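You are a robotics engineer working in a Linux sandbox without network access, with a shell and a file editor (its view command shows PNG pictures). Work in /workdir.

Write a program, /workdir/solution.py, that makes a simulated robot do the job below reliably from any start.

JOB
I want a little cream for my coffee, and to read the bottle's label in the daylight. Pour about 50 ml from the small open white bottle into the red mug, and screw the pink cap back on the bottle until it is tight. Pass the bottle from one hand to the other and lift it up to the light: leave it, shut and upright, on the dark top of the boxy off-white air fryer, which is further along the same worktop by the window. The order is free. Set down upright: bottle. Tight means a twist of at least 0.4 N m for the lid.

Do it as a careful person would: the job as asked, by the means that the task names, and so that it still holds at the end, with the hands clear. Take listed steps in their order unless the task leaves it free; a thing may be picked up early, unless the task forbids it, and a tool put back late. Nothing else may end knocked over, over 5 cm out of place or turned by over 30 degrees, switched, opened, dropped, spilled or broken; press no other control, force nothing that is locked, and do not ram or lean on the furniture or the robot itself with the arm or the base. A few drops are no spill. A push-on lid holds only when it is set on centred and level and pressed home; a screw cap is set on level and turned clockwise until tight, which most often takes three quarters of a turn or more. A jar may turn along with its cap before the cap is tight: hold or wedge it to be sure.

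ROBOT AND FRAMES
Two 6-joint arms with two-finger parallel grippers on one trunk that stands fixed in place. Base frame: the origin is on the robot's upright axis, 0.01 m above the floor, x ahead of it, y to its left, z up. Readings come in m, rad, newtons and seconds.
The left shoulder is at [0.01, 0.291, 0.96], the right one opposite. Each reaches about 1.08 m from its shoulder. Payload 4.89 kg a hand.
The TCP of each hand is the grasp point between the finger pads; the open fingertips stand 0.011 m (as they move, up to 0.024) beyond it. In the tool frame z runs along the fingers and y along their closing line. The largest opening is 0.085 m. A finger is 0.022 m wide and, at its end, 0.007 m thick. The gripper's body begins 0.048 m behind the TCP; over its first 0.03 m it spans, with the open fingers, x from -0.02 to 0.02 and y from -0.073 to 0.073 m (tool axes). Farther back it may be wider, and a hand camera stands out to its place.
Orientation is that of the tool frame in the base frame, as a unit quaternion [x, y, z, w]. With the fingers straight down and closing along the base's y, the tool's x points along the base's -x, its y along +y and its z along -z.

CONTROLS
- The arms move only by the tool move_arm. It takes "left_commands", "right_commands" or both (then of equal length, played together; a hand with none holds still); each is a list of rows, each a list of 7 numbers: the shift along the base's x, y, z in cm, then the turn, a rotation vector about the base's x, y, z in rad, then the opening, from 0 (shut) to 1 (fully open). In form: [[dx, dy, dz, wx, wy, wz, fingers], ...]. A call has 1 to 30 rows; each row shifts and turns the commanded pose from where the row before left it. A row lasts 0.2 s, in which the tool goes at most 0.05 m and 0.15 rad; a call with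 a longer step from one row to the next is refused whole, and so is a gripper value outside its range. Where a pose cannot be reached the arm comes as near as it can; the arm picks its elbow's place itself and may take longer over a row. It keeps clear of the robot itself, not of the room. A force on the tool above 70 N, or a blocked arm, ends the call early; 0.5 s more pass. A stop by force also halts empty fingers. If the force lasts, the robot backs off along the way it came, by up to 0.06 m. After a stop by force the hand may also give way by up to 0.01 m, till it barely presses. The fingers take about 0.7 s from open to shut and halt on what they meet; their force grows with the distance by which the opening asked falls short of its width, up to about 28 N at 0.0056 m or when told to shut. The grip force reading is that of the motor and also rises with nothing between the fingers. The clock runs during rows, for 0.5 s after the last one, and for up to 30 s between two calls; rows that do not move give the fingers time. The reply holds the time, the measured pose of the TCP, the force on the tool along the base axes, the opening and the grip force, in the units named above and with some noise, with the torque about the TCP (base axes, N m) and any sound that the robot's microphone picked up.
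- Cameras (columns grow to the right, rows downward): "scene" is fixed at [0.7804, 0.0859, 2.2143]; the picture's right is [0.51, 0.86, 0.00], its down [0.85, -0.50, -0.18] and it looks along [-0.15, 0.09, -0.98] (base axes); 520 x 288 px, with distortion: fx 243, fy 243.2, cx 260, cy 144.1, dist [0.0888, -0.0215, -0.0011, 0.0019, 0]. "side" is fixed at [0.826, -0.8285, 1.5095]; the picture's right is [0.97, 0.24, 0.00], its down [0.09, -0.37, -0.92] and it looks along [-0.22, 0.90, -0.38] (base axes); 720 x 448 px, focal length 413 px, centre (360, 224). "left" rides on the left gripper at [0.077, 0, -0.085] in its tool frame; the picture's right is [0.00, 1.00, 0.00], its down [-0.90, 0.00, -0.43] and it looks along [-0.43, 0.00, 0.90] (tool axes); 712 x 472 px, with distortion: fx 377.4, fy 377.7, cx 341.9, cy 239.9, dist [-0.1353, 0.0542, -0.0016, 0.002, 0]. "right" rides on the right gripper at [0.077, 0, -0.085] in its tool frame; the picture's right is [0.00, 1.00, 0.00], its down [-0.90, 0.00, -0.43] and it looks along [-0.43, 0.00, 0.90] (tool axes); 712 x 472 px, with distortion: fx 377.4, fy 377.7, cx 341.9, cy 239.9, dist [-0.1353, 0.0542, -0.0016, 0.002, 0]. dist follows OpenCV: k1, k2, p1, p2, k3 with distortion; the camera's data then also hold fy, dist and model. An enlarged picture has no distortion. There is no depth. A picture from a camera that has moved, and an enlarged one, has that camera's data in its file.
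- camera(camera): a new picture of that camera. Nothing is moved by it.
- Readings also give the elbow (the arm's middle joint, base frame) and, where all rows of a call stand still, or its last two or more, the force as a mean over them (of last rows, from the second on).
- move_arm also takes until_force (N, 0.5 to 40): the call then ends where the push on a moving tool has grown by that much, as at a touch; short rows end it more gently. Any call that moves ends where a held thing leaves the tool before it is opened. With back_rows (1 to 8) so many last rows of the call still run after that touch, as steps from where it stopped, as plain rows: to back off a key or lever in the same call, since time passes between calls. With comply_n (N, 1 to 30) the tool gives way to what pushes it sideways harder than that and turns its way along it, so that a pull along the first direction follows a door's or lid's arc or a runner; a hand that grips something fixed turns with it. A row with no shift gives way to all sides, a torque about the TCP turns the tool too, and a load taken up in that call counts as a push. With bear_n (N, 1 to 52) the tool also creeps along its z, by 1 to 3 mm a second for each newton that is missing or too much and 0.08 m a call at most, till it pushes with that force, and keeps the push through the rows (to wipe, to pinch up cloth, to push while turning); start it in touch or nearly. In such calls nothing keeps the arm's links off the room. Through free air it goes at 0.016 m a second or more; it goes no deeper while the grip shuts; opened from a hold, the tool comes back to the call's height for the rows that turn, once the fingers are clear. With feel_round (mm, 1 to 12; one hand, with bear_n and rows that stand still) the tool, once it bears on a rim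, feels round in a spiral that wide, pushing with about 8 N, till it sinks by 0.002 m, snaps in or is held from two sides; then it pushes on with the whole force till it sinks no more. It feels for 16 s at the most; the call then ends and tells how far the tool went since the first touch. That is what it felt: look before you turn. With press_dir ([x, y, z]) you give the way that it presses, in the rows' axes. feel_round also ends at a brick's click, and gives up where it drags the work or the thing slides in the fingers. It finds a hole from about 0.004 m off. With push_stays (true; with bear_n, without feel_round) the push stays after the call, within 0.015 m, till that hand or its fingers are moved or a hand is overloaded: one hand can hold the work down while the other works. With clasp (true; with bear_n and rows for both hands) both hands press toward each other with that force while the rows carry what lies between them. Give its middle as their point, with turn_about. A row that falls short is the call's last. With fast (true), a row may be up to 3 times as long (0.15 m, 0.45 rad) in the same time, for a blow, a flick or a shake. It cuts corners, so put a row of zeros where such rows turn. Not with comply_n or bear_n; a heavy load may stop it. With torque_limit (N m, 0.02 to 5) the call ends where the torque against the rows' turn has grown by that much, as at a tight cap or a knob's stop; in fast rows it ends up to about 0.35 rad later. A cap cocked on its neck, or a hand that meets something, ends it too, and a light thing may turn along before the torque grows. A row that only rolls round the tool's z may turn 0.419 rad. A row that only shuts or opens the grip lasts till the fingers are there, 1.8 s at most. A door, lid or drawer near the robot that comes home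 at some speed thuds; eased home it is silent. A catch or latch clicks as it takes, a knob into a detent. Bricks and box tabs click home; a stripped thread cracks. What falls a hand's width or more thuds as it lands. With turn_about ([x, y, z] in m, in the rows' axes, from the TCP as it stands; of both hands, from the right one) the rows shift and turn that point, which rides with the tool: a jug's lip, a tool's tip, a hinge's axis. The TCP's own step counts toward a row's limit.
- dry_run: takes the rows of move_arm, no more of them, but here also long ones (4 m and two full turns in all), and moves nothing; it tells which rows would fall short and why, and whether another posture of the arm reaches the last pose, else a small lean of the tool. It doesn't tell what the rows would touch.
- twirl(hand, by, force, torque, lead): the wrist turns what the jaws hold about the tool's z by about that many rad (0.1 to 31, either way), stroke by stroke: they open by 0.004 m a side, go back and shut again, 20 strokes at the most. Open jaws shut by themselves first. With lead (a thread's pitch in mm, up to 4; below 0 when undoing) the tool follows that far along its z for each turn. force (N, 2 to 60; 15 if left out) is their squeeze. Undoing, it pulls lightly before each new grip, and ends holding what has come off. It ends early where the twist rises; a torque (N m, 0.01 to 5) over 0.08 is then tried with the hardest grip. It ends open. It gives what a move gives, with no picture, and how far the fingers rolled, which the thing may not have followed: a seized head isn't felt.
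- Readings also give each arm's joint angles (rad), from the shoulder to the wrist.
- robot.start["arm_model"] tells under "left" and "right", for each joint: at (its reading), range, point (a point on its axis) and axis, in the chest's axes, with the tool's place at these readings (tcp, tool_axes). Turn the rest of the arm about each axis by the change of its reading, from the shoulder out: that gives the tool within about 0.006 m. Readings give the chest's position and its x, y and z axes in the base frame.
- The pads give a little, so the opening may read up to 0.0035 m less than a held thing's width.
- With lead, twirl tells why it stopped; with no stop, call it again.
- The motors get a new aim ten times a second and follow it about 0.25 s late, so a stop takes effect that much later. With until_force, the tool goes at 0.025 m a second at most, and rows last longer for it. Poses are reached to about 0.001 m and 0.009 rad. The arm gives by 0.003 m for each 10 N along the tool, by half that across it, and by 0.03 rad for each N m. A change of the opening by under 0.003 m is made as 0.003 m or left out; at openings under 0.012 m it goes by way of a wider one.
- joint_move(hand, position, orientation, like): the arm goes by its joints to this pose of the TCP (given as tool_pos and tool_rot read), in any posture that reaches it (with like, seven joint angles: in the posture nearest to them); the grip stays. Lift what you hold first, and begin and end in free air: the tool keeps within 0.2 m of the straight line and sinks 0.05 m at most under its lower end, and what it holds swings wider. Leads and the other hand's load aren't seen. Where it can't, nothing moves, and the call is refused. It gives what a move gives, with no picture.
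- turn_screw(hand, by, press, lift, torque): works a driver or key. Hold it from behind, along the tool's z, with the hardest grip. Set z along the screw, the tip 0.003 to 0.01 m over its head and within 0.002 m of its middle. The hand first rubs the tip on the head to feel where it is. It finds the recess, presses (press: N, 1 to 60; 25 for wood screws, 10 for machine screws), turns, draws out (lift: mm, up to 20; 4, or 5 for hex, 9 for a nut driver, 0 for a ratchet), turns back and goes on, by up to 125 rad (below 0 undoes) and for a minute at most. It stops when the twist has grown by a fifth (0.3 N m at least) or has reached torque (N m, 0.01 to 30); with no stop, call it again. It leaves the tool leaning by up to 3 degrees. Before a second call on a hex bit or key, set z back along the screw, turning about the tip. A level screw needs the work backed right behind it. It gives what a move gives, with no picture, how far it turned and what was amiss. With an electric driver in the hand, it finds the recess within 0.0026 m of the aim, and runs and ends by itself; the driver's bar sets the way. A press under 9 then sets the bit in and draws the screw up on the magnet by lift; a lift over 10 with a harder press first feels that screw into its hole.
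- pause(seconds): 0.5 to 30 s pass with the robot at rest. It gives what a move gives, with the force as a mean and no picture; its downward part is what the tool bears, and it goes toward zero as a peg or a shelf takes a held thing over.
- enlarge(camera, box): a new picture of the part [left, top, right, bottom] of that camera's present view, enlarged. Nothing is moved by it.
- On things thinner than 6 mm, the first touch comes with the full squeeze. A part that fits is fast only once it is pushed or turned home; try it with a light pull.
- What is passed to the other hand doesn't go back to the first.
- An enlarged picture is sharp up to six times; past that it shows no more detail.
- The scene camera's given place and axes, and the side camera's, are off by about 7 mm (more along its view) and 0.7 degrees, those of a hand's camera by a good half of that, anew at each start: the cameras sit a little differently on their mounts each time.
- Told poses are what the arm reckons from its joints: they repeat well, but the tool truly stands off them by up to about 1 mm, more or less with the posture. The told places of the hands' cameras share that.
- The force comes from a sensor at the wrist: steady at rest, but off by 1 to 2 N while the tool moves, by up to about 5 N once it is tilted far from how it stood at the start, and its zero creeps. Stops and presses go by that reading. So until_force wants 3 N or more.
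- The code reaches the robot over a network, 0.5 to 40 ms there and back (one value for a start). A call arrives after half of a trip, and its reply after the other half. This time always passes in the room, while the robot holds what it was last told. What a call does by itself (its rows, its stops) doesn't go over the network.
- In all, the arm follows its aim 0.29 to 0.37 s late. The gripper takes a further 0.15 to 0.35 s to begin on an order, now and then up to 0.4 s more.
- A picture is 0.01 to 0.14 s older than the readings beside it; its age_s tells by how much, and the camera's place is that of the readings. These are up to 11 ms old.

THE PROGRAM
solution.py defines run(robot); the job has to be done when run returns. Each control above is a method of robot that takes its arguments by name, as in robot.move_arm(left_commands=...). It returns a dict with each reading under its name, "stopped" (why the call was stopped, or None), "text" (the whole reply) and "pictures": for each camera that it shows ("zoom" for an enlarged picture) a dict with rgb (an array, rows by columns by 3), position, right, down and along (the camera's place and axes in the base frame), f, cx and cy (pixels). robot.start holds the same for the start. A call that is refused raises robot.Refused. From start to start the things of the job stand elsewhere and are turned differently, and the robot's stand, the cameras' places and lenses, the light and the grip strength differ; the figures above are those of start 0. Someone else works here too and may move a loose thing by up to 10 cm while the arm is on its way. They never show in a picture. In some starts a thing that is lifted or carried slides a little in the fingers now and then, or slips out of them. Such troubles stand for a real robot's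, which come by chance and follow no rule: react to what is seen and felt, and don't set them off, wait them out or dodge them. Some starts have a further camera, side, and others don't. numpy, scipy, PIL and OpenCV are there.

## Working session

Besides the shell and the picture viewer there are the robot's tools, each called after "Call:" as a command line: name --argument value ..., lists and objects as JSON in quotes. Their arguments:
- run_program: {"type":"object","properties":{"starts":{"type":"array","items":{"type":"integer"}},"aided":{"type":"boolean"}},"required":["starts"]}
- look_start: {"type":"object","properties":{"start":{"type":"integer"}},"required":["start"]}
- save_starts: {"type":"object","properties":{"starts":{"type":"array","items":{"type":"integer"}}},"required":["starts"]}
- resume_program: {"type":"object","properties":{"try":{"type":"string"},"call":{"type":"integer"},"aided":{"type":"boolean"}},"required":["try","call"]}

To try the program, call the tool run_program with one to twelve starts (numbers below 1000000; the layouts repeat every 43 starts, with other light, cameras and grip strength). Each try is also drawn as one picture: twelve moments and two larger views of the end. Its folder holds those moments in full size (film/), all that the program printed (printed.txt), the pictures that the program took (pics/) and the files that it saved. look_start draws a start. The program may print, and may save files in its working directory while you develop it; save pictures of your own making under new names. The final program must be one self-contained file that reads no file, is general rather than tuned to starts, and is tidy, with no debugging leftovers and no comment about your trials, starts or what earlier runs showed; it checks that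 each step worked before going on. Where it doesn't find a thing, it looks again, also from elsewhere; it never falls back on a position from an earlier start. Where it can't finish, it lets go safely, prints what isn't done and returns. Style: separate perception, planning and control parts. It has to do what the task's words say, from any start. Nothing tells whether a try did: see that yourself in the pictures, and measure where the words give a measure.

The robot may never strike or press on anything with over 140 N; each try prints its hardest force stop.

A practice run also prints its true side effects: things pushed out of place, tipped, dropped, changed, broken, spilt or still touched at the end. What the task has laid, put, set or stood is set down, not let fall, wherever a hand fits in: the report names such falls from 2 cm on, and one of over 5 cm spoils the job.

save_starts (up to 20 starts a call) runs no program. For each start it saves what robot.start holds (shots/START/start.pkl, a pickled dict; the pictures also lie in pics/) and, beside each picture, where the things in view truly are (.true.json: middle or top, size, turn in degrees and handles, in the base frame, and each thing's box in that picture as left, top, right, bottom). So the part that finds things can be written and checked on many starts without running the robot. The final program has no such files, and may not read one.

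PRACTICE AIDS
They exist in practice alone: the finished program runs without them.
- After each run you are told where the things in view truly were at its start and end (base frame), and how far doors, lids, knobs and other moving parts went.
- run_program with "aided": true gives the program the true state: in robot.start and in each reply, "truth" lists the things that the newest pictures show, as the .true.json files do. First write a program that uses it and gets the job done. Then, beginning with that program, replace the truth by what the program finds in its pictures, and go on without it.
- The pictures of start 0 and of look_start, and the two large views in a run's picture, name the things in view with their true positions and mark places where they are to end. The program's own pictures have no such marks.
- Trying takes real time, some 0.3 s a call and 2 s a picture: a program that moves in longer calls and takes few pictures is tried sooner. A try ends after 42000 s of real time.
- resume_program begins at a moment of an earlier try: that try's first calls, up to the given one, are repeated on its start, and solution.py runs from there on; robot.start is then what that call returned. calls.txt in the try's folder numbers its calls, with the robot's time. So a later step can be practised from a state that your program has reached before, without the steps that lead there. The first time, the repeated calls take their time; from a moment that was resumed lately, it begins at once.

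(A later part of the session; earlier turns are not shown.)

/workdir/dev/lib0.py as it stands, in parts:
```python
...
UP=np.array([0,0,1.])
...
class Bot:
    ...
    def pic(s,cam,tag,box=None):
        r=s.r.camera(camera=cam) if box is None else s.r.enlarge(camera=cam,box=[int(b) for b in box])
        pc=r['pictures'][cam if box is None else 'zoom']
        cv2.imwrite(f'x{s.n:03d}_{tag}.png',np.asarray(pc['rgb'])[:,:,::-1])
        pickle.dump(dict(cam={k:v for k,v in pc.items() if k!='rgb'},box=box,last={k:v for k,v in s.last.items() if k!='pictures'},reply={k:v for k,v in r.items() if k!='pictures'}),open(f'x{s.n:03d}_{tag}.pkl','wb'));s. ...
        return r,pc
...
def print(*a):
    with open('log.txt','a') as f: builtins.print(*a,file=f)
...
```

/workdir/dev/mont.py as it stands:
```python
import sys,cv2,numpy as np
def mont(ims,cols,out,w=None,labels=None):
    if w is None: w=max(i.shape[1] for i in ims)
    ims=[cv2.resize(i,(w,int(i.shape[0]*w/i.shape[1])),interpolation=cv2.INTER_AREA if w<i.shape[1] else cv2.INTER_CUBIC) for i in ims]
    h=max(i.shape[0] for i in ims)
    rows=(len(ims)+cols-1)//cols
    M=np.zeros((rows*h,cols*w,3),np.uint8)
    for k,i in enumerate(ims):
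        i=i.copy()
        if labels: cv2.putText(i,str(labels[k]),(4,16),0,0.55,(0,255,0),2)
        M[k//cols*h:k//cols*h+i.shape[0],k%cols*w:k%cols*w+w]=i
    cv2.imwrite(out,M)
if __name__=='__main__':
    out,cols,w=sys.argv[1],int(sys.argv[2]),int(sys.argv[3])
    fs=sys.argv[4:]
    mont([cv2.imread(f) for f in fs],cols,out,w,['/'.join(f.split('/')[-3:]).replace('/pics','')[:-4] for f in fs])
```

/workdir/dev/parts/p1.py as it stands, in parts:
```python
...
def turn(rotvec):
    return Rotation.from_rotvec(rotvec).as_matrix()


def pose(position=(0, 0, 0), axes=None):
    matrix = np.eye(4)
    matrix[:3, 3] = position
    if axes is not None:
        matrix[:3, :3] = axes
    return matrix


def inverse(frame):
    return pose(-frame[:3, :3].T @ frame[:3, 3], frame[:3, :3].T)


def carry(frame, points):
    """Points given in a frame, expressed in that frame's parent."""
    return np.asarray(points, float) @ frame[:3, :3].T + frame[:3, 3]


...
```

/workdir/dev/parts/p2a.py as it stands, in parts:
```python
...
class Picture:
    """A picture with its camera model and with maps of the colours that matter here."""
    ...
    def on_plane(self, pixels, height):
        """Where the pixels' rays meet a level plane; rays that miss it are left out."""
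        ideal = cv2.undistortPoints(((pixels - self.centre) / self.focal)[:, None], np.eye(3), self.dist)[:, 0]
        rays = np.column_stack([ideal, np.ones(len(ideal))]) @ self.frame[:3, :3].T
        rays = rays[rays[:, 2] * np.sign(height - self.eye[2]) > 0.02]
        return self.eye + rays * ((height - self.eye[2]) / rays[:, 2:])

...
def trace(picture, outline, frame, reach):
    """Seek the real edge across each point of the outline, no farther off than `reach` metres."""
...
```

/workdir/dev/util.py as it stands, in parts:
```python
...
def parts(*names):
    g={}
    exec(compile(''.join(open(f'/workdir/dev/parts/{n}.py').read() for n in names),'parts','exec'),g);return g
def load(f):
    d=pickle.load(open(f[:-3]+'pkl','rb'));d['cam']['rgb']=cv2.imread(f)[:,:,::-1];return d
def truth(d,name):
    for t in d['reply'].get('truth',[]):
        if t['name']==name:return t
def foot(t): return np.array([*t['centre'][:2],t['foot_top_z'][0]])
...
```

```bash
cd /workdir && cat dev/parts/p2a.py && cat dev/util.py
```

```text
# ======================================================================================
# Perception: pictures, outlines of the things, and fitting the one to the other
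# ======================================================================================

LIGHT, PINK, RED, DARK = range(4)
Edges = namedtuple("Edges", "points tangents outward colours")


def ramp(value, low, high):
    return np.clip((value - low) / (high - low), 0, 1)


def sample(image, pixels):
    """The image's values at any array of pixel places; zero outside it."""
    flat = np.clip(pixels.reshape(-1, 2) - 0.5, -9, 9000).astype(np.float32)
    padded = np.zeros((-(-len(flat) // 512) * 512 or 512, 2), np.float32)
    padded[:len(flat)] = flat
    values = cv2.remap(image, padded.reshape(-1, 512, 2), None, cv2.INTER_LINEAR)
    return values.reshape(len(padded), -1)[:len(flat)].reshape(pixels.shape[:-1] + image.shape[2:])


class Picture:
    """A picture with its camera model and with maps of the colours that matter here."""

    def __init__(self, data):
        self.rgb = np.asarray(data["rgb"], np.float32)
        self.size = np.array(self.rgb.shape[1::-1])
        self.focal = np.array([data["f"], data.get("fy", data["f"])])
        self.centre = np.array([data["cx"], data["cy"]])
        self.dist = np.asarray(data.get("dist", np.zeros(5)), float)
        axes = np.column_stack([data["right"], data["down"], data["along"]])
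        self.told = self.frame = pose(data["position"], Rotation.from_matrix(axes).as_matrix())
        r, g, b = np.moveaxis(np.log(cv2.GaussianBlur(self.rgb, (0, 0), 0.6) + 12), -1, 0)
        ruddy, bluish = r - g + 0.5 * (b - g), b - g + 0.5 * (r - g)
        light = np.minimum(np.minimum(r, g), b) / 0.4
        pink = ramp(np.minimum(np.minimum(ruddy, bluish), r - g), 0.08, 0.40) * ramp(b - g, -0.1, 0.08)
        red = ramp(np.minimum(ruddy, r - g), 0.22, 0.55) * ramp(g - b, -0.22, -0.08)
        self.colours = np.dstack([light, pink, red, -light / 1.5]).astype(np.float32)
        self.neutral = 1 - ramp(np.abs(r - b), 0.45, 0.75).astype(np.float32)
        self.wood = ((r - g > 0.15) & (r - b > 0.45) & (ruddy < 0.45) & (ruddy > -0.22)).astype(np.uint8)

    def mounted(self, error):
        """The same picture with the camera's mount corrected by a shift and a small turn."""
        other = copy.copy(self)
        other.frame = self.told @ pose(error[:3], turn(error[3:]))
        return other

    @property
    def eye(self):
        return self.frame[:3, 3]

    def project(self, points):
        local = carry(inverse(self.frame), points)
        depth = np.maximum(local[..., 2], 1e-4)
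        x, y = np.clip(local[..., 0] / depth, -9, 9), np.clip(local[..., 1] / depth, -9, 9)
        k1, k2, p1, p2, k3 = self.dist
        r2 = x * x + y * y
        gain = 1 + r2 * (k1 + r2 * (k2 + r2 * k3))
        bent = np.stack([x * gain + 2 * p1 * x * y + p2 * (r2 + 2 * x * x),
                         y * gain + 2 * p2 * x * y + p1 * (r2 + 2 * y * y)], axis=-1)
        return self.centre + self.focal * bent

    def shows(self, pixels, margin=1.0):
        return np.all((pixels > margin) & (pixels < self.size - margin), axis=-1)

    def on_plane(self, pixels, height):
        """Where the pixels' rays meet a level plane; rays that miss it are left out."""
        ideal = cv2.undistortPoints(((pixels - self.centre) / self.focal)[:, None], np.eye(3), self.dist)[:, 0]
        rays = np.column_stack([ideal, np.ones(len(ideal))]) @ self.frame[:3, :3].T
        rays = rays[rays[:, 2] * np.sign(height - self.eye[2]) > 0.02]
        return self.eye + rays * ((height - self.eye[2]) / rays[:, 2:])

    def scale_at(self, point):
        """Pixels per metre at a point."""
        return self.focal[0] / max((point - self.eye) @ self.frame[:3, 2], 0.03)


def bead(eye, radius, height, rounding, facing, colour, count=48):
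    """The contour of a rounded circular edge. `facing` spans its normals: 0 is outward, 90 up."""
    radial = heading(np.linspace(0, 2 * np.pi, count, endpoint=False))
    centres, tangents = radius * radial + height * UP, np.cross(UP, radial)
    normals = unit(np.cross(tangents, centres - eye))
    normals *= np.sign(np.sum(normals * radial, axis=1))[:, None]
    rise = np.arcsin(np.clip(normals[:, 2], -1, 1)) / DEG
    keep = (rise >= facing[0]) & (rise <= facing[1])
    return Edges((centres + rounding * normals)[keep], tangents[keep], normals[keep], np.full(keep.sum(), colour))


def inner_rim(eye, radius, height, colour, count=48):
    """The inner border of a coloured ring."""
    edges = bead(eye, radius, height, 0.0, (-90, 90), colour, count)
    return edges._replace(outward=-edges.outward)


def flanks(eye, low, high, colour, count):
    """The two straight contours of a cone or cylinder between two (height, radius) places."""
    slope = (high[1] - low[1]) / (high[0] - low[0])
    share = (low[1] + slope * (eye[2] - low[0])) / max(np.hypot(eye[0], eye[1]), 1e-6)
    sides = np.array([-1, 1]) * np.arccos(share) if abs(share) < 1 else np.zeros(0)
    radial = heading(np.repeat(azimuth_of(eye) + sides, count))
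    heights = np.tile(np.linspace(low[0], high[0], count + 2)[1:-1], len(sides))[:, None]
    points = radial * (low[1] + slope * (heights - low[0])) + heights * UP
    return Edges(points, unit(slope * radial + UP), unit(radial - slope * UP), np.full(len(points), colour))


def joined(*parts):
    return Edges(*(np.concatenate(column) for column in zip(*parts)))


def hidden(points, eye, profile, margin):
    """Which points lie behind a turned body, grown by a margin; all in the body's frame."""
    heights, radii = np.transpose(profile)
    along = np.concatenate([np.arange(0.001, 0.03, 0.001), np.arange(0.03, 0.25, 0.003)])
    way = points[:, None] + unit(eye - points)[:, None] * along[:, None]
    radius = np.interp(way[..., 2], heights, radii + margin, left=-1, right=-1)
    return np.any(np.hypot(way[..., 0], way[..., 1]) < radius, axis=1)


def bottle_outline(eye):
    _, heel, shoulder, throat, mouth = BOTTLE_PROFILE
    edges = joined(flanks(eye, heel, shoulder, LIGHT, 16), flanks(eye, shoulder, throat, LIGHT, 10),
                   flanks(eye, throat, mouth, LIGHT, 3),
                   bead(eye, BOTTLE_RADIUS - HEEL, HEEL, HEEL, (-90, 0), LIGHT, 24),
                   bead(eye, NECK_RADIUS, BOTTLE_HEIGHT, 0.0, (0, 90), LIGHT, 16),
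                   bead(eye, COLLAR_RADIUS - COLLAR_ROUND, COLLAR_HEIGHT, COLLAR_ROUND, (-90, 90), PINK),
                   inner_rim(eye, NECK_RADIUS, COLLAR_HEIGHT + COLLAR_TOP, PINK))
    seen = ~hidden(edges.points, eye, BOTTLE_PROFILE, -0.0003)
    return Edges(*(column[seen] for column in edges))


def cap_outline(eye):
    return joined(flanks(eye, (0.0, CAP_RADIUS), (CAP_HEIGHT, CAP_RADIUS), PINK, 3),
                  bead(eye, CAP_RADIUS - CAP_ROUND, CAP_HEIGHT - CAP_ROUND, CAP_ROUND, (0, 90), PINK),
                  bead(eye, CAP_RADIUS, 0.0, 0.0, (-90, 0), PINK))


def mug_outline(eye):
    return joined(flanks(eye, (MUG_HEIGHT / 2, MUG_RADIUS), (MUG_HEIGHT, MUG_RADIUS), RED, 6),
                  bead(eye, MUG_RADIUS - MUG_ROUND, MUG_HEIGHT - MUG_ROUND, MUG_ROUND, (0, 90), RED, 60),
                  inner_rim(eye, MUG_BORE, MUG_HEIGHT - MUG_LIP, RED, 72))


def fryer_outline(_eye):
    """The border of the fryer's dark top; the fryer's x runs from its front to its back."""
    outward = heading(np.repeat(np.arange(4) * np.pi / 2, 9))
    tangents = np.cross(UP, outward)
    points = (outward + tangents * np.tile(np.linspace(-0.8, 0.8, 9), 4)[:, None]) * (*FRYER_TOP, 0)
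    return Edges(points + FRYER_HEIGHT * UP, tangents, outward, np.full(len(points), DARK))


HEEL, COLLAR_ROUND, COLLAR_TOP, CAP_ROUND, MUG_ROUND, MUG_LIP = 0.005, 0.001, 0.001, 0.001, 0.001, 0.001
Trace = namedtuple("Trace", "points normals pixels found")


def image_normals(picture, frame, edges):
    """The edges' places in the picture and the directions there that lead out of the thing."""
    pixels = picture.project(carry(frame, edges.points))
    along = picture.project(carry(frame, edges.points + 1e-4 * edges.tangents)) - pixels
    out = picture.project(carry(frame, edges.points + 1e-4 * edges.outward)) - pixels
    normals = unit(along[:, ::-1] * (1, -1))
    return pixels, normals * np.sign(np.sum(normals * out, axis=1))[:, None]


def trace(picture, outline, frame, reach):
    """Seek the real edge across each point of the outline, no farther off than `reach` metres."""
    edges = outline(carry(inverse(frame), picture.eye))
    pixels, normals = image_normals(picture, frame, edges)
    inside = picture.shows(pixels, 4)
    points, pixels, normals, colours = edges.points[inside], pixels[inside], normals[inside], edges.colours[inside]
    scale = picture.scale_at(carry(frame, edges.points.mean(axis=0)))
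    span, side = int(2 * max(2.5, reach * scale)), int(2 * np.clip(0.0008 * scale, 1.5, 4))
    offsets = 0.5 * np.arange(-span - side, span + side + 1)
    places = pixels[:, None] + normals[:, None] * offsets[:, None]
    rows = np.arange(len(points))
    rgb, colour = sample(picture.rgb, places), sample(picture.colours, places)[rows, :, colours]
    valid = picture.shows(places)
    slope = np.linalg.norm(ndimage.gaussian_filter1d(rgb, 1.5, axis=1, order=1), axis=2)[:, side:-side]
    match = np.clip(colour[:, :-2 * side] - colour[:, 2 * side:], 0, 1) * valid[:, :-2 * side] * valid[:, 2 * side:]
    offsets = offsets[side:-side]
    peaks = np.zeros_like(slope, bool)
    peaks[:, 1:-1] = (slope[:, 1:-1] >= slope[:, :-2]) & (slope[:, 1:-1] > slope[:, 2:])
    score = peaks * (match > 0.2) * match * np.sqrt(slope) * np.exp(-0.7 * (2 * offsets / span) ** 2)
    best = np.clip(score.argmax(axis=1), 1, len(offsets) - 2)
    before, at, after = (slope[rows, best + k] for k in (-1, 0, 1))
    fine = 0.25 * (after - before) / np.maximum(2 * at - before - after, 1e-6)
    return Trace(points, normals, pixels + normals * (offsets[best] + fine)[:, None], score[rows, best] > 0.3)


def fit(sightings, spread, reaches=(0.006, 0.003, 0.0015)):
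    """Adjust unknowns so that outlines lie on the pictures' edges.

    `sightings` maps the unknowns to a list of (picture, outline, pose); they start at zero and
    are expected within `spread`. Gives them, and the share of each outline that met an edge.
    """
    spread = np.asarray(spread, float)
    x = np.zeros(len(spread))

    def misses(x):
        return [np.sum((picture.project(carry(frame, t.points)) - t.pixels) * t.normals, axis=1)[t.found] / noise
                for (picture, _, frame), t, noise in zip(sightings(x * spread), traces, noises)]

    for stage, reach in enumerate(reaches):
        traces = [trace(*sighting, reach) for sighting in sightings(x * spread)]
        noises = [0.4 + 0.0001 * picture.scale_at(carry(frame, t.points).mean(axis=0)) if len(t.points) else 1.0
                  for (picture, _, frame), t in zip(sightings(x * spread), traces)]
        for tolerance in (8, 4, 2, 2) if stage < len(reaches) - 1 else (2, 1.2, 1.2):
            miss = np.concatenate(misses(x))
            slopes = np.column_stack([np.concatenate(misses(x + 1e-3 * e)) - miss for e in np.eye(len(x))]) / 1e-3
            weighted = slopes.T / (1 + (miss / tolerance) ** 2) ** 2 / 4
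            x = x - np.linalg.solve(weighted @ slopes + np.eye(len(x)), weighted @ miss + x)
    return x * spread, [np.sum(np.abs(miss) < 2.2) / max(len(t.points), 20) for miss, t in zip(misses(x), traces)]


def refine(pictures, outline, frame, spread, reaches=(0.006, 0.003, 0.0015)):
    """A thing's pose fitted to pictures, and how well it fits. `spread` is in the thing's own axes."""
    def moved(x):
        return frame @ pose(x[:3], turn(x[3:]))

    x, shares = fit(lambda x: [(picture, outline, moved(x)) for picture in pictures], spread, reaches)
    return moved(x), float(np.mean(shares))


def contrast(picture, outline, frame, shifts, width):
    """For each shift of a pose and each point of the outline, how well the colours on its two sides agree."""
    edges = outline(carry(inverse(frame), picture.eye))
    edges = Edges(*(column[::1 + len(edges.points) // 70] for column in edges))
    _, normals = image_normals(picture, frame, edges)
    points = carry(frame, edges.points)
    pixels = picture.project(points + shifts[:, None])
    across = normals * max(1.2, width * picture.scale_at(points.mean(axis=0)))
    step = sample(picture.colours, pixels - across) - sample(picture.colours, pixels + across)
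    seen = picture.shows(pixels - across) & picture.shows(pixels + across)
    return np.clip(step[:, np.arange(len(points)), edges.colours], -0.3, 1) * seen


def square(reach, step):
    """Level shifts that cover a square."""
    line = np.arange(-round(reach / step), round(reach / step) + 1) * step
    return np.array([(x, y, 0.0) for x in line for y in line])


import sys,glob,pickle,cv2,numpy as np
from mont import mont
def parts(*names):
    g={}
    exec(compile(''.join(open(f'/workdir/dev/parts/{n}.py').read() for n in names),'parts','exec'),g);return g
def load(f):
    d=pickle.load(open(f[:-3]+'pkl','rb'));d['cam']['rgb']=cv2.imread(f)[:,:,::-1];return d
def truth(d,name):
    for t in d['reply'].get('truth',[]):
        if t['name']==name:return t
def foot(t): return np.array([*t['centre'][:2],t['foot_top_z'][0]])
def draw(g,pic,items,k=2,im=None,reach=.0015):
    if im is None: im=cv2.resize(pic.rgb[:,:,::-1].astype(np.uint8),None,fx=k,fy=k,interpolation=cv2.INTER_CUBIC)
    for o,fr in items:
        t=g['trace'](pic,o,fr,reach);px=pic.project(g['carry'](fr,t.points))
        for p,q,f in zip(px,t.pixels,t.found):
            cv2.circle(im,tuple(int(v) for v in p*k),1,(0,255,0) if f else (255,0,0),-1)
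            if f: cv2.line(im,tuple(int(v) for v in p*k),tuple(int(v) for v in (p+(q-p)*5)*k),(0,255,255),1)
    return im
```

```bash
cd /workdir && cat dev/lib0.py && cat dev/dims.py
```

```text
import numpy as np, cv2, pickle, time
from scipy.spatial.transform import Rotation as Rot
UP=np.array([0,0,1.])
def unit(v): v=np.asarray(v,float); return v/np.linalg.norm(v)
def rotm(axis,a): return Rot.from_rotvec(unit(axis)*a).as_matrix()
def frame(az,pitch,roll=0):
    """tool z at azimuth az, pitched down by pitch; camera up at roll 0"""
    z=np.array([np.cos(az)*np.cos(pitch),np.sin(az)*np.cos(pitch),-np.sin(pitch)])
    y=np.array([np.sin(az),-np.cos(az),0]); x=np.cross(y,z)
    return np.column_stack([x,y,z])@rotm([0,0,1],roll)
class Kin:
    def __init__(s,start,hand):
        m=start['arm_model'][hand]; P=np.array(m['point'])+start['chest position']; A=np.array(m['axis'])
        s.s=A[0][2]; s.base=P[0]; n=A[1]
        flat=lambda v:np.linalg.norm(v-n*(v@n))
        s.l1=flat(P[3]-P[1]); s.l2=flat(P[4]-P[3]); s.off=abs((P[5]-P[0])@n); s.l3=abs((P[6]-P[5])@A[5]); s.l4=abs((np.array(m['tcp'])+start['chest position']-P[5])@A[6])
        s.rng=np.array(m['range'])
    def fk(s,q):
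        psi=s.s*q[0];u=np.array([np.cos(psi),np.sin(psi),0]);n=np.cross(UP,u);m=s.s*n
        d=lambda a:u*np.sin(a)+UP*np.cos(a)
        e=d(q[1]+q[3]-q[4]+np.pi/2)
        z=np.cross(n,e)*np.sin(q[5])+m*np.cos(q[5]); x=rotm(z,s.s*q[6])@-e
        return s.base+s.l1*d(q[1])+s.l2*d(q[1]+q[3])+s.off*m+s.l3*e+s.l4*z, np.column_stack([x,np.cross(z,x),z])
    def ik(s,p,R,flip):
        z=R[:,2];w=np.asarray(p)-s.l4*z-s.base;r=np.hypot(*w[:2])
        if r<s.off: return None
        psi=np.arctan2(w[1],w[0])-s.s*np.arcsin(s.off/r)
        u=np.array([np.cos(psi),np.sin(psi),0]);n=np.cross(UP,u);m=s.s*n
        q5=flip*np.arccos(np.clip(z@m,-1,1)); e=flip*unit(np.cross(z,n))
        v=w-s.l3*e;a,b=v@u,v[2];c=(a*a+b*b-s.l1**2-s.l2**2)/(2*s.l1*s.l2)
        if abs(c)>1: return None
        q3=np.arccos(c);q1=np.arctan2(a,b)-np.arctan2(s.l2*np.sin(q3),s.l1+s.l2*c)
        q4=q1+q3+np.pi/2-np.arctan2(e@u,e[2]);q4=(q4+1.33)%(2*np.pi)-1.33
        q6=s.s*np.arctan2(np.cross(-e,R[:,0])@z,-e@R[:,0])
        return np.array([s.s*psi,q1,0,q3,q4,q5,q6])
class Bot:
    def __init__(s,robot):
        s.r=robot;s.last=robot.start;s.g={h:min(1,s.last[h+'_finger_gap']/.085) if s.last[h+'_grip_force']<8 else 0 for h in('left','right')};s.n=0
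        if 'arm_model' in robot.start: s.k={h:Kin(robot.start,h) for h in s.g}
    def pose(s,h): return np.array(s.last[h+'_tool_pos']),Rot.from_quat(s.last[h+'_tool_rot']).as_matrix()
    def call(s,name,**k):
        r=getattr(s.r,name)(**k)
        if 'left_tool_pos' in r: s.last=r
        if r.get('stopped'): print('STOP',name,r['stopped'])
        return r
    def move(s,h,p=None,R=None,g=None,v=.04,w=.12,**k):
        p0,R0=s.pose(h);p=p0 if p is None else np.array(p);R=R0 if R is None else R
        if g is not None: s.g[h]=g
        dp=p-p0;dw=Rot.from_matrix(R@R0.T).as_rotvec();n=int(max(1,np.ceil(np.linalg.norm(dp)/v),np.ceil(np.linalg.norm(dw)/w)))
        row=[*map(float,dp*100/n),*map(float,dw/n),float(s.g[h])]
        while n>0:
            r=s.call('move_arm',**{h+'_commands':[row]*min(n,30)},**k);n-=30
            if r['stopped']:break
        return r
    def grip(s,h,g):
        s.g[h]=g;return s.call('move_arm',**{h+'_commands':[[0,0,0,0,0,0,g]]*2})
    def jm(s,h,p,R,flip):
        q=s.k[h].ik(p,R,flip);print('jm',h,None if q is None else np.round(q,2))
        return s.call('joint_move',hand=h,position=list(map(float,p)),orientation=list(map(float,Rot.from_matrix(R).as_quat())),like=list(map(float,q)))
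    def pic(s,cam,tag,box=None):
        r=s.r.camera(camera=cam) if box is None else s.r.enlarge(camera=cam,box=[int(b) for b in box])
        pc=r['pictures'][cam if box is None else 'zoom']
        cv2.imwrite(f'x{s.n:03d}_{tag}.png',np.asarray(pc['rgb'])[:,:,::-1])
        pickle.dump(dict(cam={k:v for k,v in pc.items() if k!='rgb'},box=box,last={k:v for k,v in s.last.items() if k!='pictures'},reply={k:v for k,v in r.items() if k!='pictures'}),open(f'x{s.n:03d}_{tag}.pkl','wb'));s.n+=1
        return r,pc
def project(c,P):
    d=np.atleast_2d(P)-np.array(c['position']);z=d@np.array(c['along']);x=d@np.array(c['right'])/z;y=d@np.array(c['down'])/z
    if 'dist' in c:
        k1,k2,p1,p2,k3=c['dist'];r=x*x+y*y;g=1+k1*r+k2*r*r+k3*r**3
        x,y=x*g+2*p1*x*y+p2*(r+2*x*x),y*g+p1*(r+2*y*y)+2*p2*x*y
    return np.column_stack([c['cx']+c['f']*x,c['cy']+c.get('fy',c['f'])*y])
def boxat(c,P,rad):
    u=project(c,P)[0];r=rad*c['f']/((np.array(P)-c['position'])@np.array(c['along']));H,W=c['rgb'].shape[:2]
    return [max(0,u[0]-r),max(0,u[1]-r),min(W,u[0]+r),min(H,u[1]+r)]
def thing(r,name):
    for t in (r['truth']['things'] if isinstance(r['truth'],dict) else r['truth']):
        if t['name']==name: return t
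import builtins
def print(*a):
    with open('log.txt','a') as f: builtins.print(*a,file=f)
def aim(pos,target,off=0.):
    d=unit(np.array(target)-pos);R=frame(np.arctan2(d[1],d[0]),-np.arcsin(d[2])-0.445+off)
    return np.array(pos)-R@[.077,0,-.085],R
def extra(r): return [l for l in r['text'].split('\n') if not l.startswith(('left_','right_','chest','time','left joints','right joints'))]
def down(az): return frame(az,np.pi/2,np.pi)
D=np.radians
from util import *
g=parts('p1','p2a');globals().update({k:v for k,v in g.items() if not k.startswith('__')})
O={'cream bottle':bottle_outline,'red mug':mug_outline,'lid':cap_outline};names=list(O)
S=[]
for f in sorted(glob.glob('runs/011_start0/x*_v?[bnmc].png')+glob.glob('runs/011_start0/x*_inm.png')):
    d=load(f);n={'b':0,'n':0,'m':1,'c':2}[f[-5]];S.append((Picture(d['cam']),n,foot(truth(d,names[n])),f))
# coarse: per-picture offset then camera error
from scipy.optimize import least_squares
obs=[]
for pic,n,p,f in S:
    sh=square(.014,.001)@pic.frame[:3,:3].T;sc=contrast(pic,O[names[n]],pose(p),sh,.001).mean(1)
    c=p+UP*[.12,.09,.008][n];obs.append((pic,c,pic.project(c+sh[sc.argmax()])))
e0=least_squares(lambda e:np.concatenate([(pic.mounted(e).project(c)-u)/pic.scale_at(c)/.001 for pic,c,u in obs]+[e/([.004]*3+[.007]*3)]),np.zeros(6)).x;print(e0.round(4))
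D=['BOTTLE_RADIUS','NECK_RADIUS','COLLAR_HEIGHT','COLLAR_RADIUS','CAP_RADIUS','CAP_HEIGHT','MUG_RADIUS','MUG_BORE','HEEL','COLLAR_ROUND','COLLAR_TOP','CAP_ROUND','MUG_ROUND','MUG_LIP','SH','TH','BOTTLE_HEIGHT','MUG_HEIGHT']
g['SH']=.089;g['TH']=.14
def setd(v):
    for k,x in zip(D,v): g[k]=x
    g['BOTTLE_PROFILE']=((0,.025),(.006,g['BOTTLE_RADIUS']),(g['SH'],g['BOTTLE_RADIUS']),(g['TH'],g['NECK_RADIUS']),(g['BOTTLE_HEIGHT'],g['NECK_RADIUS']))
v=np.array([g[k] for k in D]);X=np.zeros(13+15)
def sg(x):
    x=x+X
    return [(pic.mounted(e0+x[:6]),O[names[n]],pose(p+[x[7+2*n],x[8+2*n],x[6]]+x[13:].reshape(5,3)[int(f[-6]) if f[-6].isdigit() else 4])) for pic,n,p,f in S]
sp=np.array([.004]*3+[.007]*3+[.001]*7+[.0002]*15)
for it in range(4):
    x,sh=fit(sg,sp,(.003,.0015,.001) if it==0 else (.001,));X=X+x
    T=[(s,trace(*s,.0012)) for s in sg(X*0)]
    def res(y):
        setd(v+y[:len(D)]);out=[]
        for (pic,o,fr),(s,t) in zip(sg(y[len(D):]),T):
            P=o(carry(inverse(fr),pic.eye)).points;j=np.linalg.norm(t.points[:,None]-P,axis=2).argmin(1)
            out.append((np.sum((pic.project(carry(fr,P[j]))-t.pixels)*t.normals,1)/pic.scale_at(fr[:3,3])/.00012)[t.found])
        return np.concatenate(out+[y[:len(D)]/.002,(X+y[len(D):])/sp*2])
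    r=least_squares(res,np.zeros(len(D)+28),loss='cauchy',x_scale=.001,diff_step=None,max_nfev=8);v=v+r.x[:len(D)];X=X+r.x[len(D):];setd(v)
print({k:round(x*1000,2) for k,x in zip(D,v.tolist())});print(((e0+X[:6])*1000).round(1),(X[6:]*1000).round(1),np.round(sh,2),np.median(abs(r.fun)))
mont([draw(g,p,[(o,fr)],1) for p,o,fr in sg(X*0)][4:16],4,'/tmp/a.png',500)
```

```bash
cd /workdir && ls runs/011_start0 runs/011_start19 && python3 dev/mont.py /tmp/a.png 2 800 start0/pics/000_scene.png start0/pics/000_side.png start0/pics/000_right.png start0/pics/000_left.png && python3 - <<'E'
import sys;sys.path.insert(0,'dev')
from util import *
for f in sorted(glob.glob('runs/011_start0/x*.png')):
    d=load(f)
    print(f,[ (n,np.round(foot(truth(d,n)),4).tolist()) for n in ('cream bottle','red mug','lid') if truth(d,n)])
print(truth(d,'red mug'))
E
```

```text
runs/011_start0:
calls.txt
film
film.png
log.txt
pics
printed.txt
solution.py
x000_scz.pkl
x000_scz.png
x001_v0.pkl
x001_v0.png
x002_v0b.pkl
x002_v0b.png
x003_v0n.pkl
x003_v0n.png
x004_v0m.pkl
x004_v0m.png
x005_v0c.pkl
x005_v0c.png
x006_v1.pkl
x006_v1.png
x007_v1b.pkl
x007_v1b.png
x008_v1n.pkl
x008_v1n.png
x009_v1m.pkl
x009_v1m.png
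x010_v1c.pkl
x010_v1c.png
x011_v2.pkl
x011_v2.png
x012_v2b.pkl
x012_v2b.png
x013_v2n.pkl
x013_v2n.png
x014_v2m.pkl
x014_v2m.png
x015_v2c.pkl
x015_v2c.png
x016_v3.pkl
x016_v3.png
x017_v3b.pkl
x017_v3b.png
x018_v3n.pkl
x018_v3n.png
x019_v3m.pkl
x019_v3m.png
x020_v3c.pkl
x020_v3c.png
x021_fry.pkl
x021_fry.png
x022_in.pkl
x022_in.png
x023_inm.pkl
x023_inm.png
x024_g.pkl
x024_g.png
x025_g1.pkl
x025_g1.png
x026_g2.pkl
x026_g2.png
x027_g3.pkl
x027_g3.png

runs/011_start19:
calls.txt
film
film.png
log.txt
pics
printed.txt
solution.py
x000_scz.pkl
x000_scz.png
x001_v0.pkl
x001_v0.png
x002_v1.pkl
x002_v1.png
x003_v2.pkl
x003_v2.png
x004_v3.pkl
x004_v3.png
x005_fry.pkl
x005_fry.png
runs/011_start0/x000_scz.png [('cream bottle', [0.825, -0.091, 0.89]), ('red mug', [0.928, -0.225, 0.89])]
runs/011_start0/x001_v0.png [('cream bottle', [0.825, -0.091, 0.89]), ('red mug', [0.928, -0.225, 0.89]), ('lid', [0.765, -0.003, 0.89])]
runs/011_start0/x002_v0b.png [('cream bottle', [0.825, -0.091, 0.89]), ('red mug', [0.928, -0.225, 0.89]), ('lid', [0.765, -0.003, 0.89])]
runs/011_start0/x003_v0n.png [('cream bottle', [0.825, -0.091, 0.89]), ('red mug', [0.928, -0.225, 0.89]), ('lid', [0.765, -0.003, 0.89])]
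runs/011_start0/x004_v0m.png [('cream bottle', [0.825, -0.091, 0.89]), ('red mug', [0.928, -0.225, 0.89]), ('lid', [0.765, -0.003, 0.89])]
runs/011_start0/x005_v0c.png [('cream bottle', [0.825, -0.091, 0.89]), ('red mug', [0.928, -0.225, 0.89]), ('lid', [0.765, -0.003, 0.89])]
runs/011_start0/x006_v1.png [('cream bottle', [0.825, -0.091, 0.89]), ('red mug', [0.928, -0.225, 0.89]), ('lid', [0.765, -0.003, 0.89])]
runs/011_start0/x007_v1b.png [('cream bottle', [0.825, -0.091, 0.89]), ('red mug', [0.928, -0.225, 0.89]), ('lid', [0.765, -0.003, 0.89])]
runs/011_start0/x008_v1n.png [('cream bottle', [0.825, -0.091, 0.89]), ('red mug', [0.928, -0.225, 0.89]), ('lid', [0.765, -0.003, 0.89])]
runs/011_start0/x009_v1m.png [('cream bottle', [0.825, -0.091, 0.89]), ('red mug', [0.928, -0.225, 0.89]), ('lid', [0.765, -0.003, 0.89])]
runs/011_start0/x010_v1c.png [('cream bottle', [0.825, -0.091, 0.89]), ('red mug', [0.928, -0.225, 0.89]), ('lid', [0.765, -0.003, 0.89])]
runs/011_start0/x011_v2.png [('cream bottle', [0.825, -0.091, 0.89]), ('red mug', [0.928, -0.225, 0.89]), ('lid', [0.765, -0.003, 0.89])]
runs/011_start0/x012_v2b.png [('cream bottle', [0.825, -0.091, 0.89]), ('red mug', [0.928, -0.225, 0.89]), ('lid', [0.765, -0.003, 0.89])]
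runs/011_start0/x013_v2n.png [('cream bottle', [0.825, -0.091, 0.89]), ('red mug', [0.928, -0.225, 0.89]), ('lid', [0.765, -0.003, 0.89])]
runs/011_start0/x014_v2m.png [('cream bottle', [0.825, -0.091, 0.89]), ('red mug', [0.928, -0.225, 0.89]), ('lid', [0.765, -0.003, 0.89])]
runs/011_start0/x015_v2c.png [('cream bottle', [0.825, -0.091, 0.89]), ('red mug', [0.928, -0.225, 0.89]), ('lid', [0.765, -0.003, 0.89])]
runs/011_start0/x016_v3.png [('cream bottle', [0.825, -0.091, 0.89]), ('red mug', [0.928, -0.225, 0.89]), ('lid', [0.765, -0.003, 0.89])]
runs/011_start0/x017_v3b.png [('cream bottle', [0.825, -0.091, 0.89]), ('red mug', [0.928, -0.225, 0.89]), ('lid', [0.765, -0.003, 0.89])]
runs/011_start0/x018_v3n.png [('cream bottle', [0.825, -0.091, 0.89]), ('red mug', [0.928, -0.225, 0.89]), ('lid', [0.765, -0.003, 0.89])]
runs/011_start0/x019_v3m.png [('cream bottle', [0.825, -0.091, 0.89]), ('red mug', [0.928, -0.225, 0.89]), ('lid', [0.765, -0.003, 0.89])]
runs/011_start0/x020_v3c.png [('cream bottle', [0.825, -0.091, 0.89]), ('red mug', [0.928, -0.225, 0.89]), ('lid', [0.765, -0.003, 0.89])]
runs/011_start0/x021_fry.png [('cream bottle', [0.825, -0.091, 0.89]), ('red mug', [0.928, -0.225, 0.89]), ('lid', [0.765, -0.003, 0.89])]
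runs/011_start0/x022_in.png [('cream bottle', [0.825, -0.091, 0.89]), ('red mug', [0.928, -0.225, 0.89]), ('lid', [0.765, -0.003, 0.89])]
runs/011_start0/x023_inm.png [('cream bottle', [0.825, -0.091, 0.89]), ('red mug', [0.928, -0.225, 0.89]), ('lid', [0.765, -0.003, 0.89])]
runs/011_start0/x024_g.png [('cream bottle', [0.825, -0.091, 0.89]), ('red mug', [0.928, -0.225, 0.89]), ('lid', [0.765, -0.003, 0.89])]
runs/011_start0/x025_g1.png [('cream bottle', [0.825, -0.091, 0.89]), ('red mug', [0.928, -0.225, 0.89]), ('lid', [0.765, -0.003, 0.89])]
runs/011_start0/x026_g2.png [('cream bottle', [0.825, -0.091, 0.89]), ('red mug', [0.928, -0.225, 0.89]), ('lid', [0.765, -0.003, 0.89])]
runs/011_start0/x027_g3.png [('cream bottle', [0.825, -0.091, 0.89]), ('red mug', [0.928, -0.225, 0.89]), ('lid', [0.765, -0.003, 0.89])]
{'name': 'red mug', 'centre': [0.928, -0.225, 0.936], 'size': [0.08, 0.112, 0.092], 'yaw': -30.0, 'tilt': 0, 'foot_top_z': [0.89, 0.982], 'handles': [[0.902, -0.268, 0.938]]}
```

View /tmp/a.png

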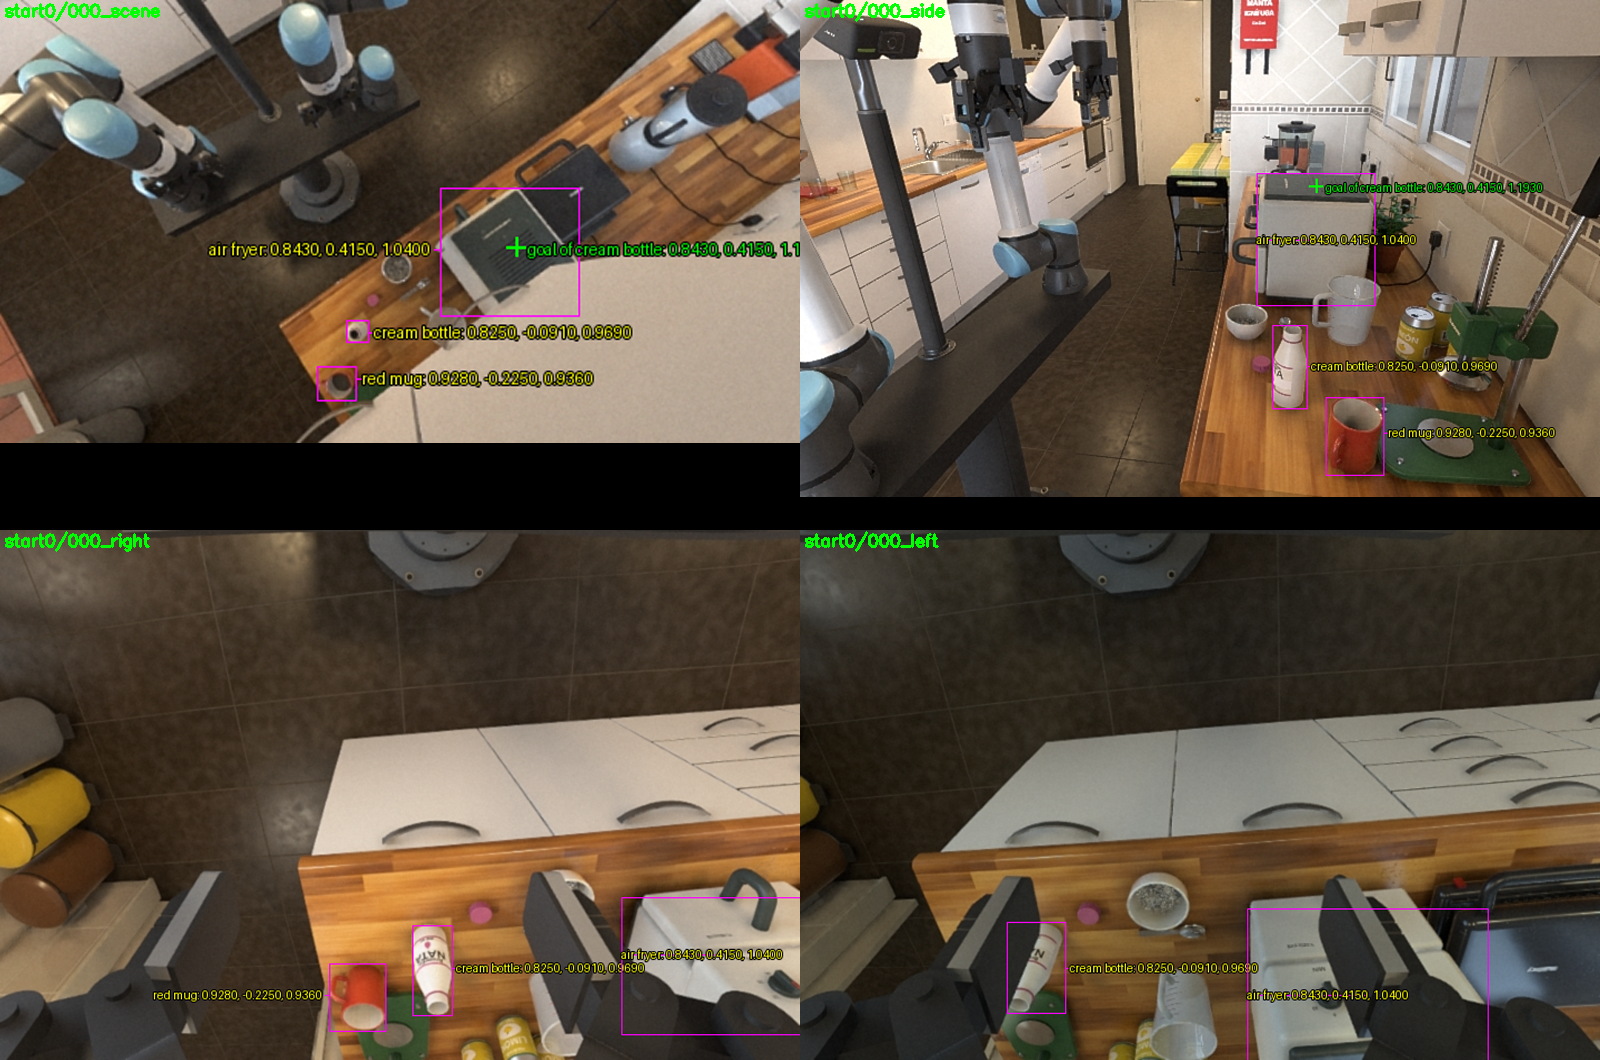

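```bash
cd /workdir && python3 - <<'E'
s=open('dev/util.py').read()
s=s.replace("def foot(t): return np.array([*t['centre'][:2],t['foot_top_z'][0]])","""def foot(t):
    p=np.array([*t['centre'][:2],t['foot_top_z'][0]])
    if t['name']=='red mug':
        h=np.array(t['handles'][0][:2])-p[:2];p[:2]-=h/np.linalg.norm(h)*.016
    return p""")
open('dev/util.py','w').write(s)
s=open('dev/dims.py').read()
s=s.replace(",'SH','TH','BOTTLE_HEIGHT','MUG_HEIGHT']",",'SH','TH']").replace("'CAP_HEIGHT',","")
open('dev/dims.py','w').write(s)
E
PYTHONPATH=dev python3 dev/dims.py; python3 dev/mont.py /tmp/b.png 3 660 runs/011_start0/x021_fry.png runs/011_start19/x005_fry.png runs/011_start202/x005_fry.png runs/011_start0/x023_inm.png runs/011_start0/x010_v1c.png runs/011_start0/x025_g1.png
```

```text
Traceback (most recent call last):
  File "/workdir/dev/dims.py", line 1, in <module>
    from util import *
  File "/workdir/dev/util.py", line 1, in <module>
    import sys,glob,pickle,cv2,numpy as np
ModuleNotFoundError: No module named 'cv2'
```

View /tmp/b.png

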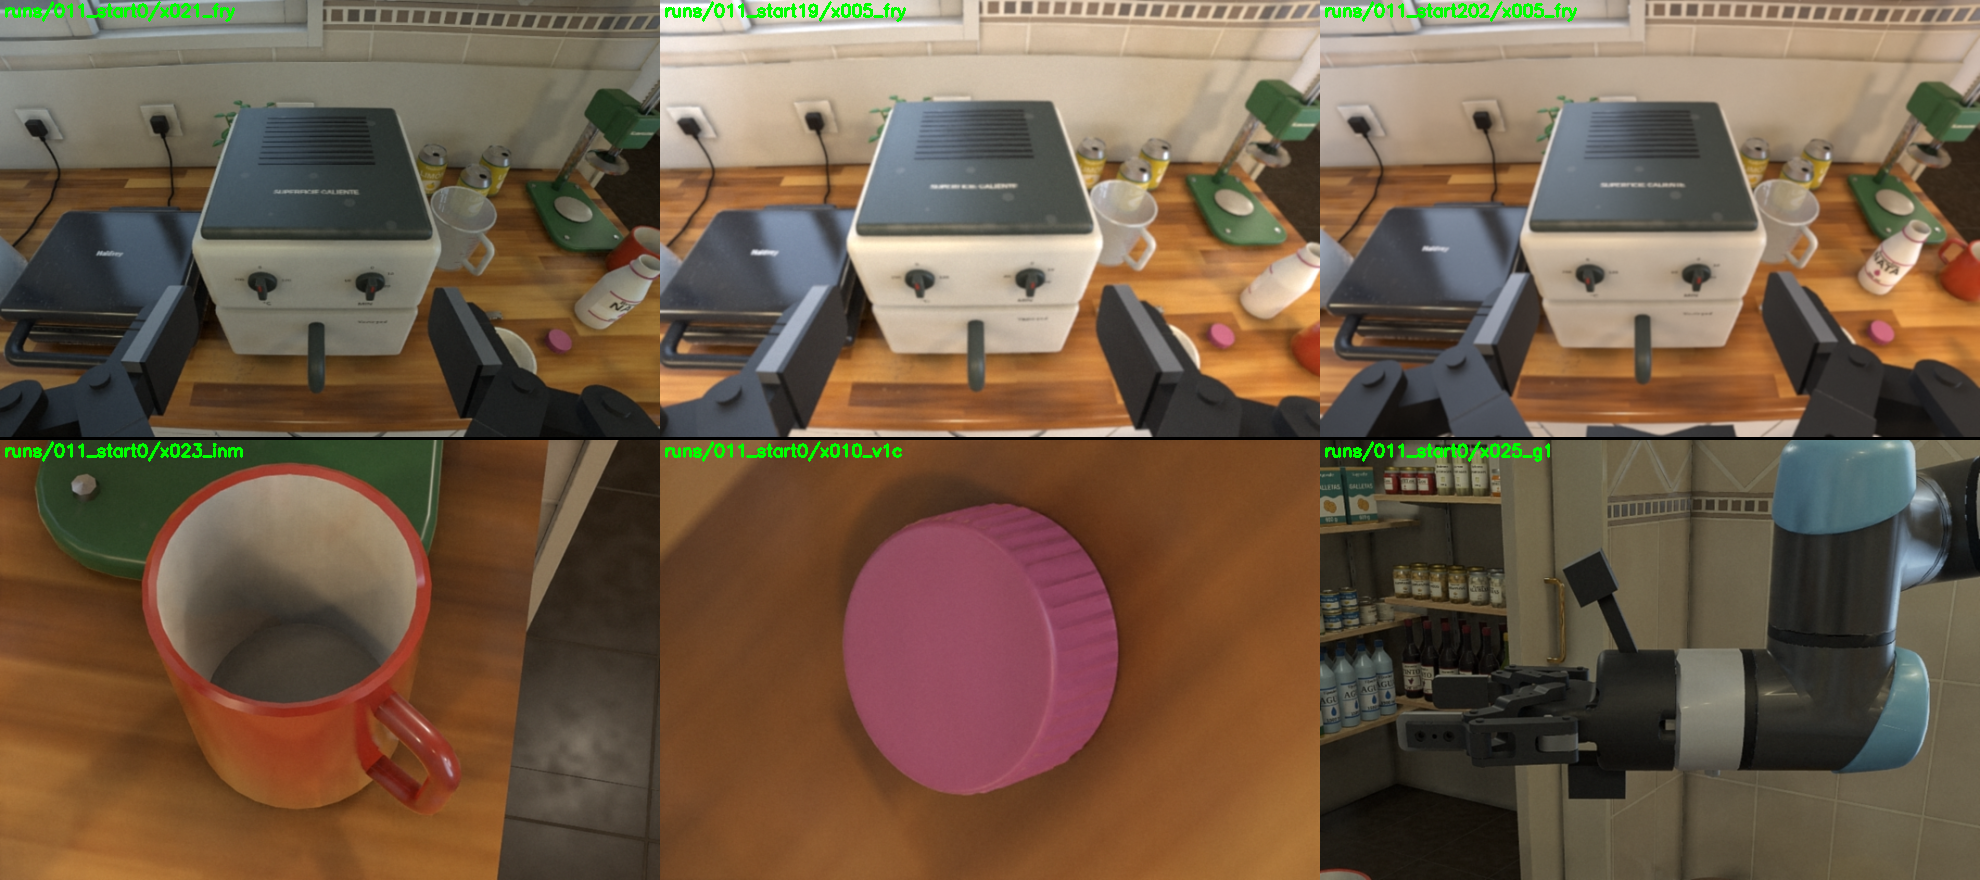

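```bash
cd /workdir && python3 dev/dims.py; cat > /tmp/f.py <<'E'
import sys;sys.path.insert(0,'dev')
from util import *
g=parts('p1','p2a');globals().update({k:v for k,v in g.items() if not k.startswith('__')})
for f in sorted(glob.glob('runs/011_start*/x*_fry.png')):
    d=load(f);t=truth(d,'air fryer');pic=Picture(d['cam'])
    yaw=(t['yaw']+45)%90-45
    fr=pose(foot(t),turn(UP*yaw*DEG))
    tr=trace(pic,fryer_outline,fr,.025)
    P=carry(inverse(fr),pic.on_plane(tr.pixels,fr[2,3]+.3))
    print(t, np.round([np.median(P[0:9,0]),np.median(P[18:27,0]),np.median(P[9:18,1]),np.median(P[27:,1])],4))
E
python3 /tmp/f.py
```

```text
[ 0.0001  0.002  -0.0016  0.0012  0.0031 -0.0026]
{'BOTTLE_RADIUS': 30.19, 'NECK_RADIUS': 16.07, 'COLLAR_HEIGHT': 141.07, 'COLLAR_RADIUS': 19.1, 'CAP_RADIUS': 19.1, 'MUG_RADIUS': 40.04, 'MUG_BORE': 36.02, 'HEEL': 4.9, 'COLLAR_ROUND': 1.06, 'COLLAR_TOP': 1.22, 'CAP_ROUND': 2.37, 'MUG_ROUND': 0.24, 'MUG_LIP': 0.18, 'SH': 92.61, 'TH': 137.85}
[ 0.6  1.1 -2.6  0.7  3.3 -0.3] [ 1.6  0.3 -0.5 -0.5 -0.2  0.4 -0.1  0.1 -0.3 -0.2  0.1  0.  -0.  -0.
 -0.   0.  -0.4 -0.4  0.  -0.1  0.1  0.1] [0.99 0.98 0.86 0.98 0.94 0.93 0.97 1.   0.95 0.94 0.87 1.   0.94 0.96
 0.57 1.   0.92] 0.5087205773748669
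{'name': 'air fryer', 'centre': [0.843, 0.415, 1.04], 'size': [0.26, 0.28, 0.3], 'yaw': -85.0, 'tilt': 0, 'foot_top_z': [0.89, 1.19]} [ 0.1052 -0.1442  0.1121 -0.1111]
{'name': 'air fryer', 'centre': [0.85, 0.193, 1.054], 'size': [0.26, 0.28, 0.3], 'yaw': -95.0, 'tilt': 0, 'foot_top_z': [0.904, 1.204]} [ 0.1269 -0.135   0.1198 -0.1091]
{'name': 'air fryer', 'centre': [0.856, 0.223, 1.046], 'size': [0.26, 0.28, 0.3], 'yaw': -97.0, 'tilt': 0, 'foot_top_z': [0.896, 1.196]} [ 0.1233 -0.1397  0.1185 -0.1136]
{'name': 'air fryer', 'centre': [0.792, 0.401, 1.052], 'size': [0.26, 0.28, 0.3], 'yaw': -94.0, 'tilt': 0, 'foot_top_z': [0.902, 1.202]} [ 0.1171 -0.1412  0.1173 -0.1124]
{'name': 'air fryer', 'centre': [0.905, 0.313, 1.054], 'size': [0.26, 0.28, 0.3], 'yaw': -89.0, 'tilt': 0, 'foot_top_z': [0.904, 1.204]} [ 0.1239 -0.1343  0.1061 -0.1204]
{'name': 'air fryer', 'centre': [0.792, 0.402, 1.046], 'size': [0.26, 0.28, 0.3], 'yaw': -94.0, 'tilt': 0, 'foot_top_z': [0.896, 1.196]} [ 0.1254 -0.1347  0.1196 -0.1099]
{'name': 'air fryer', 'centre': [0.879, 0.269, 1.049], 'size': [0.26, 0.28, 0.3], 'yaw': -100.0, 'tilt': 0, 'foot_top_z': [0.899, 1.199]} [ 0.1247 -0.1407  0.1177 -0.1167]
```

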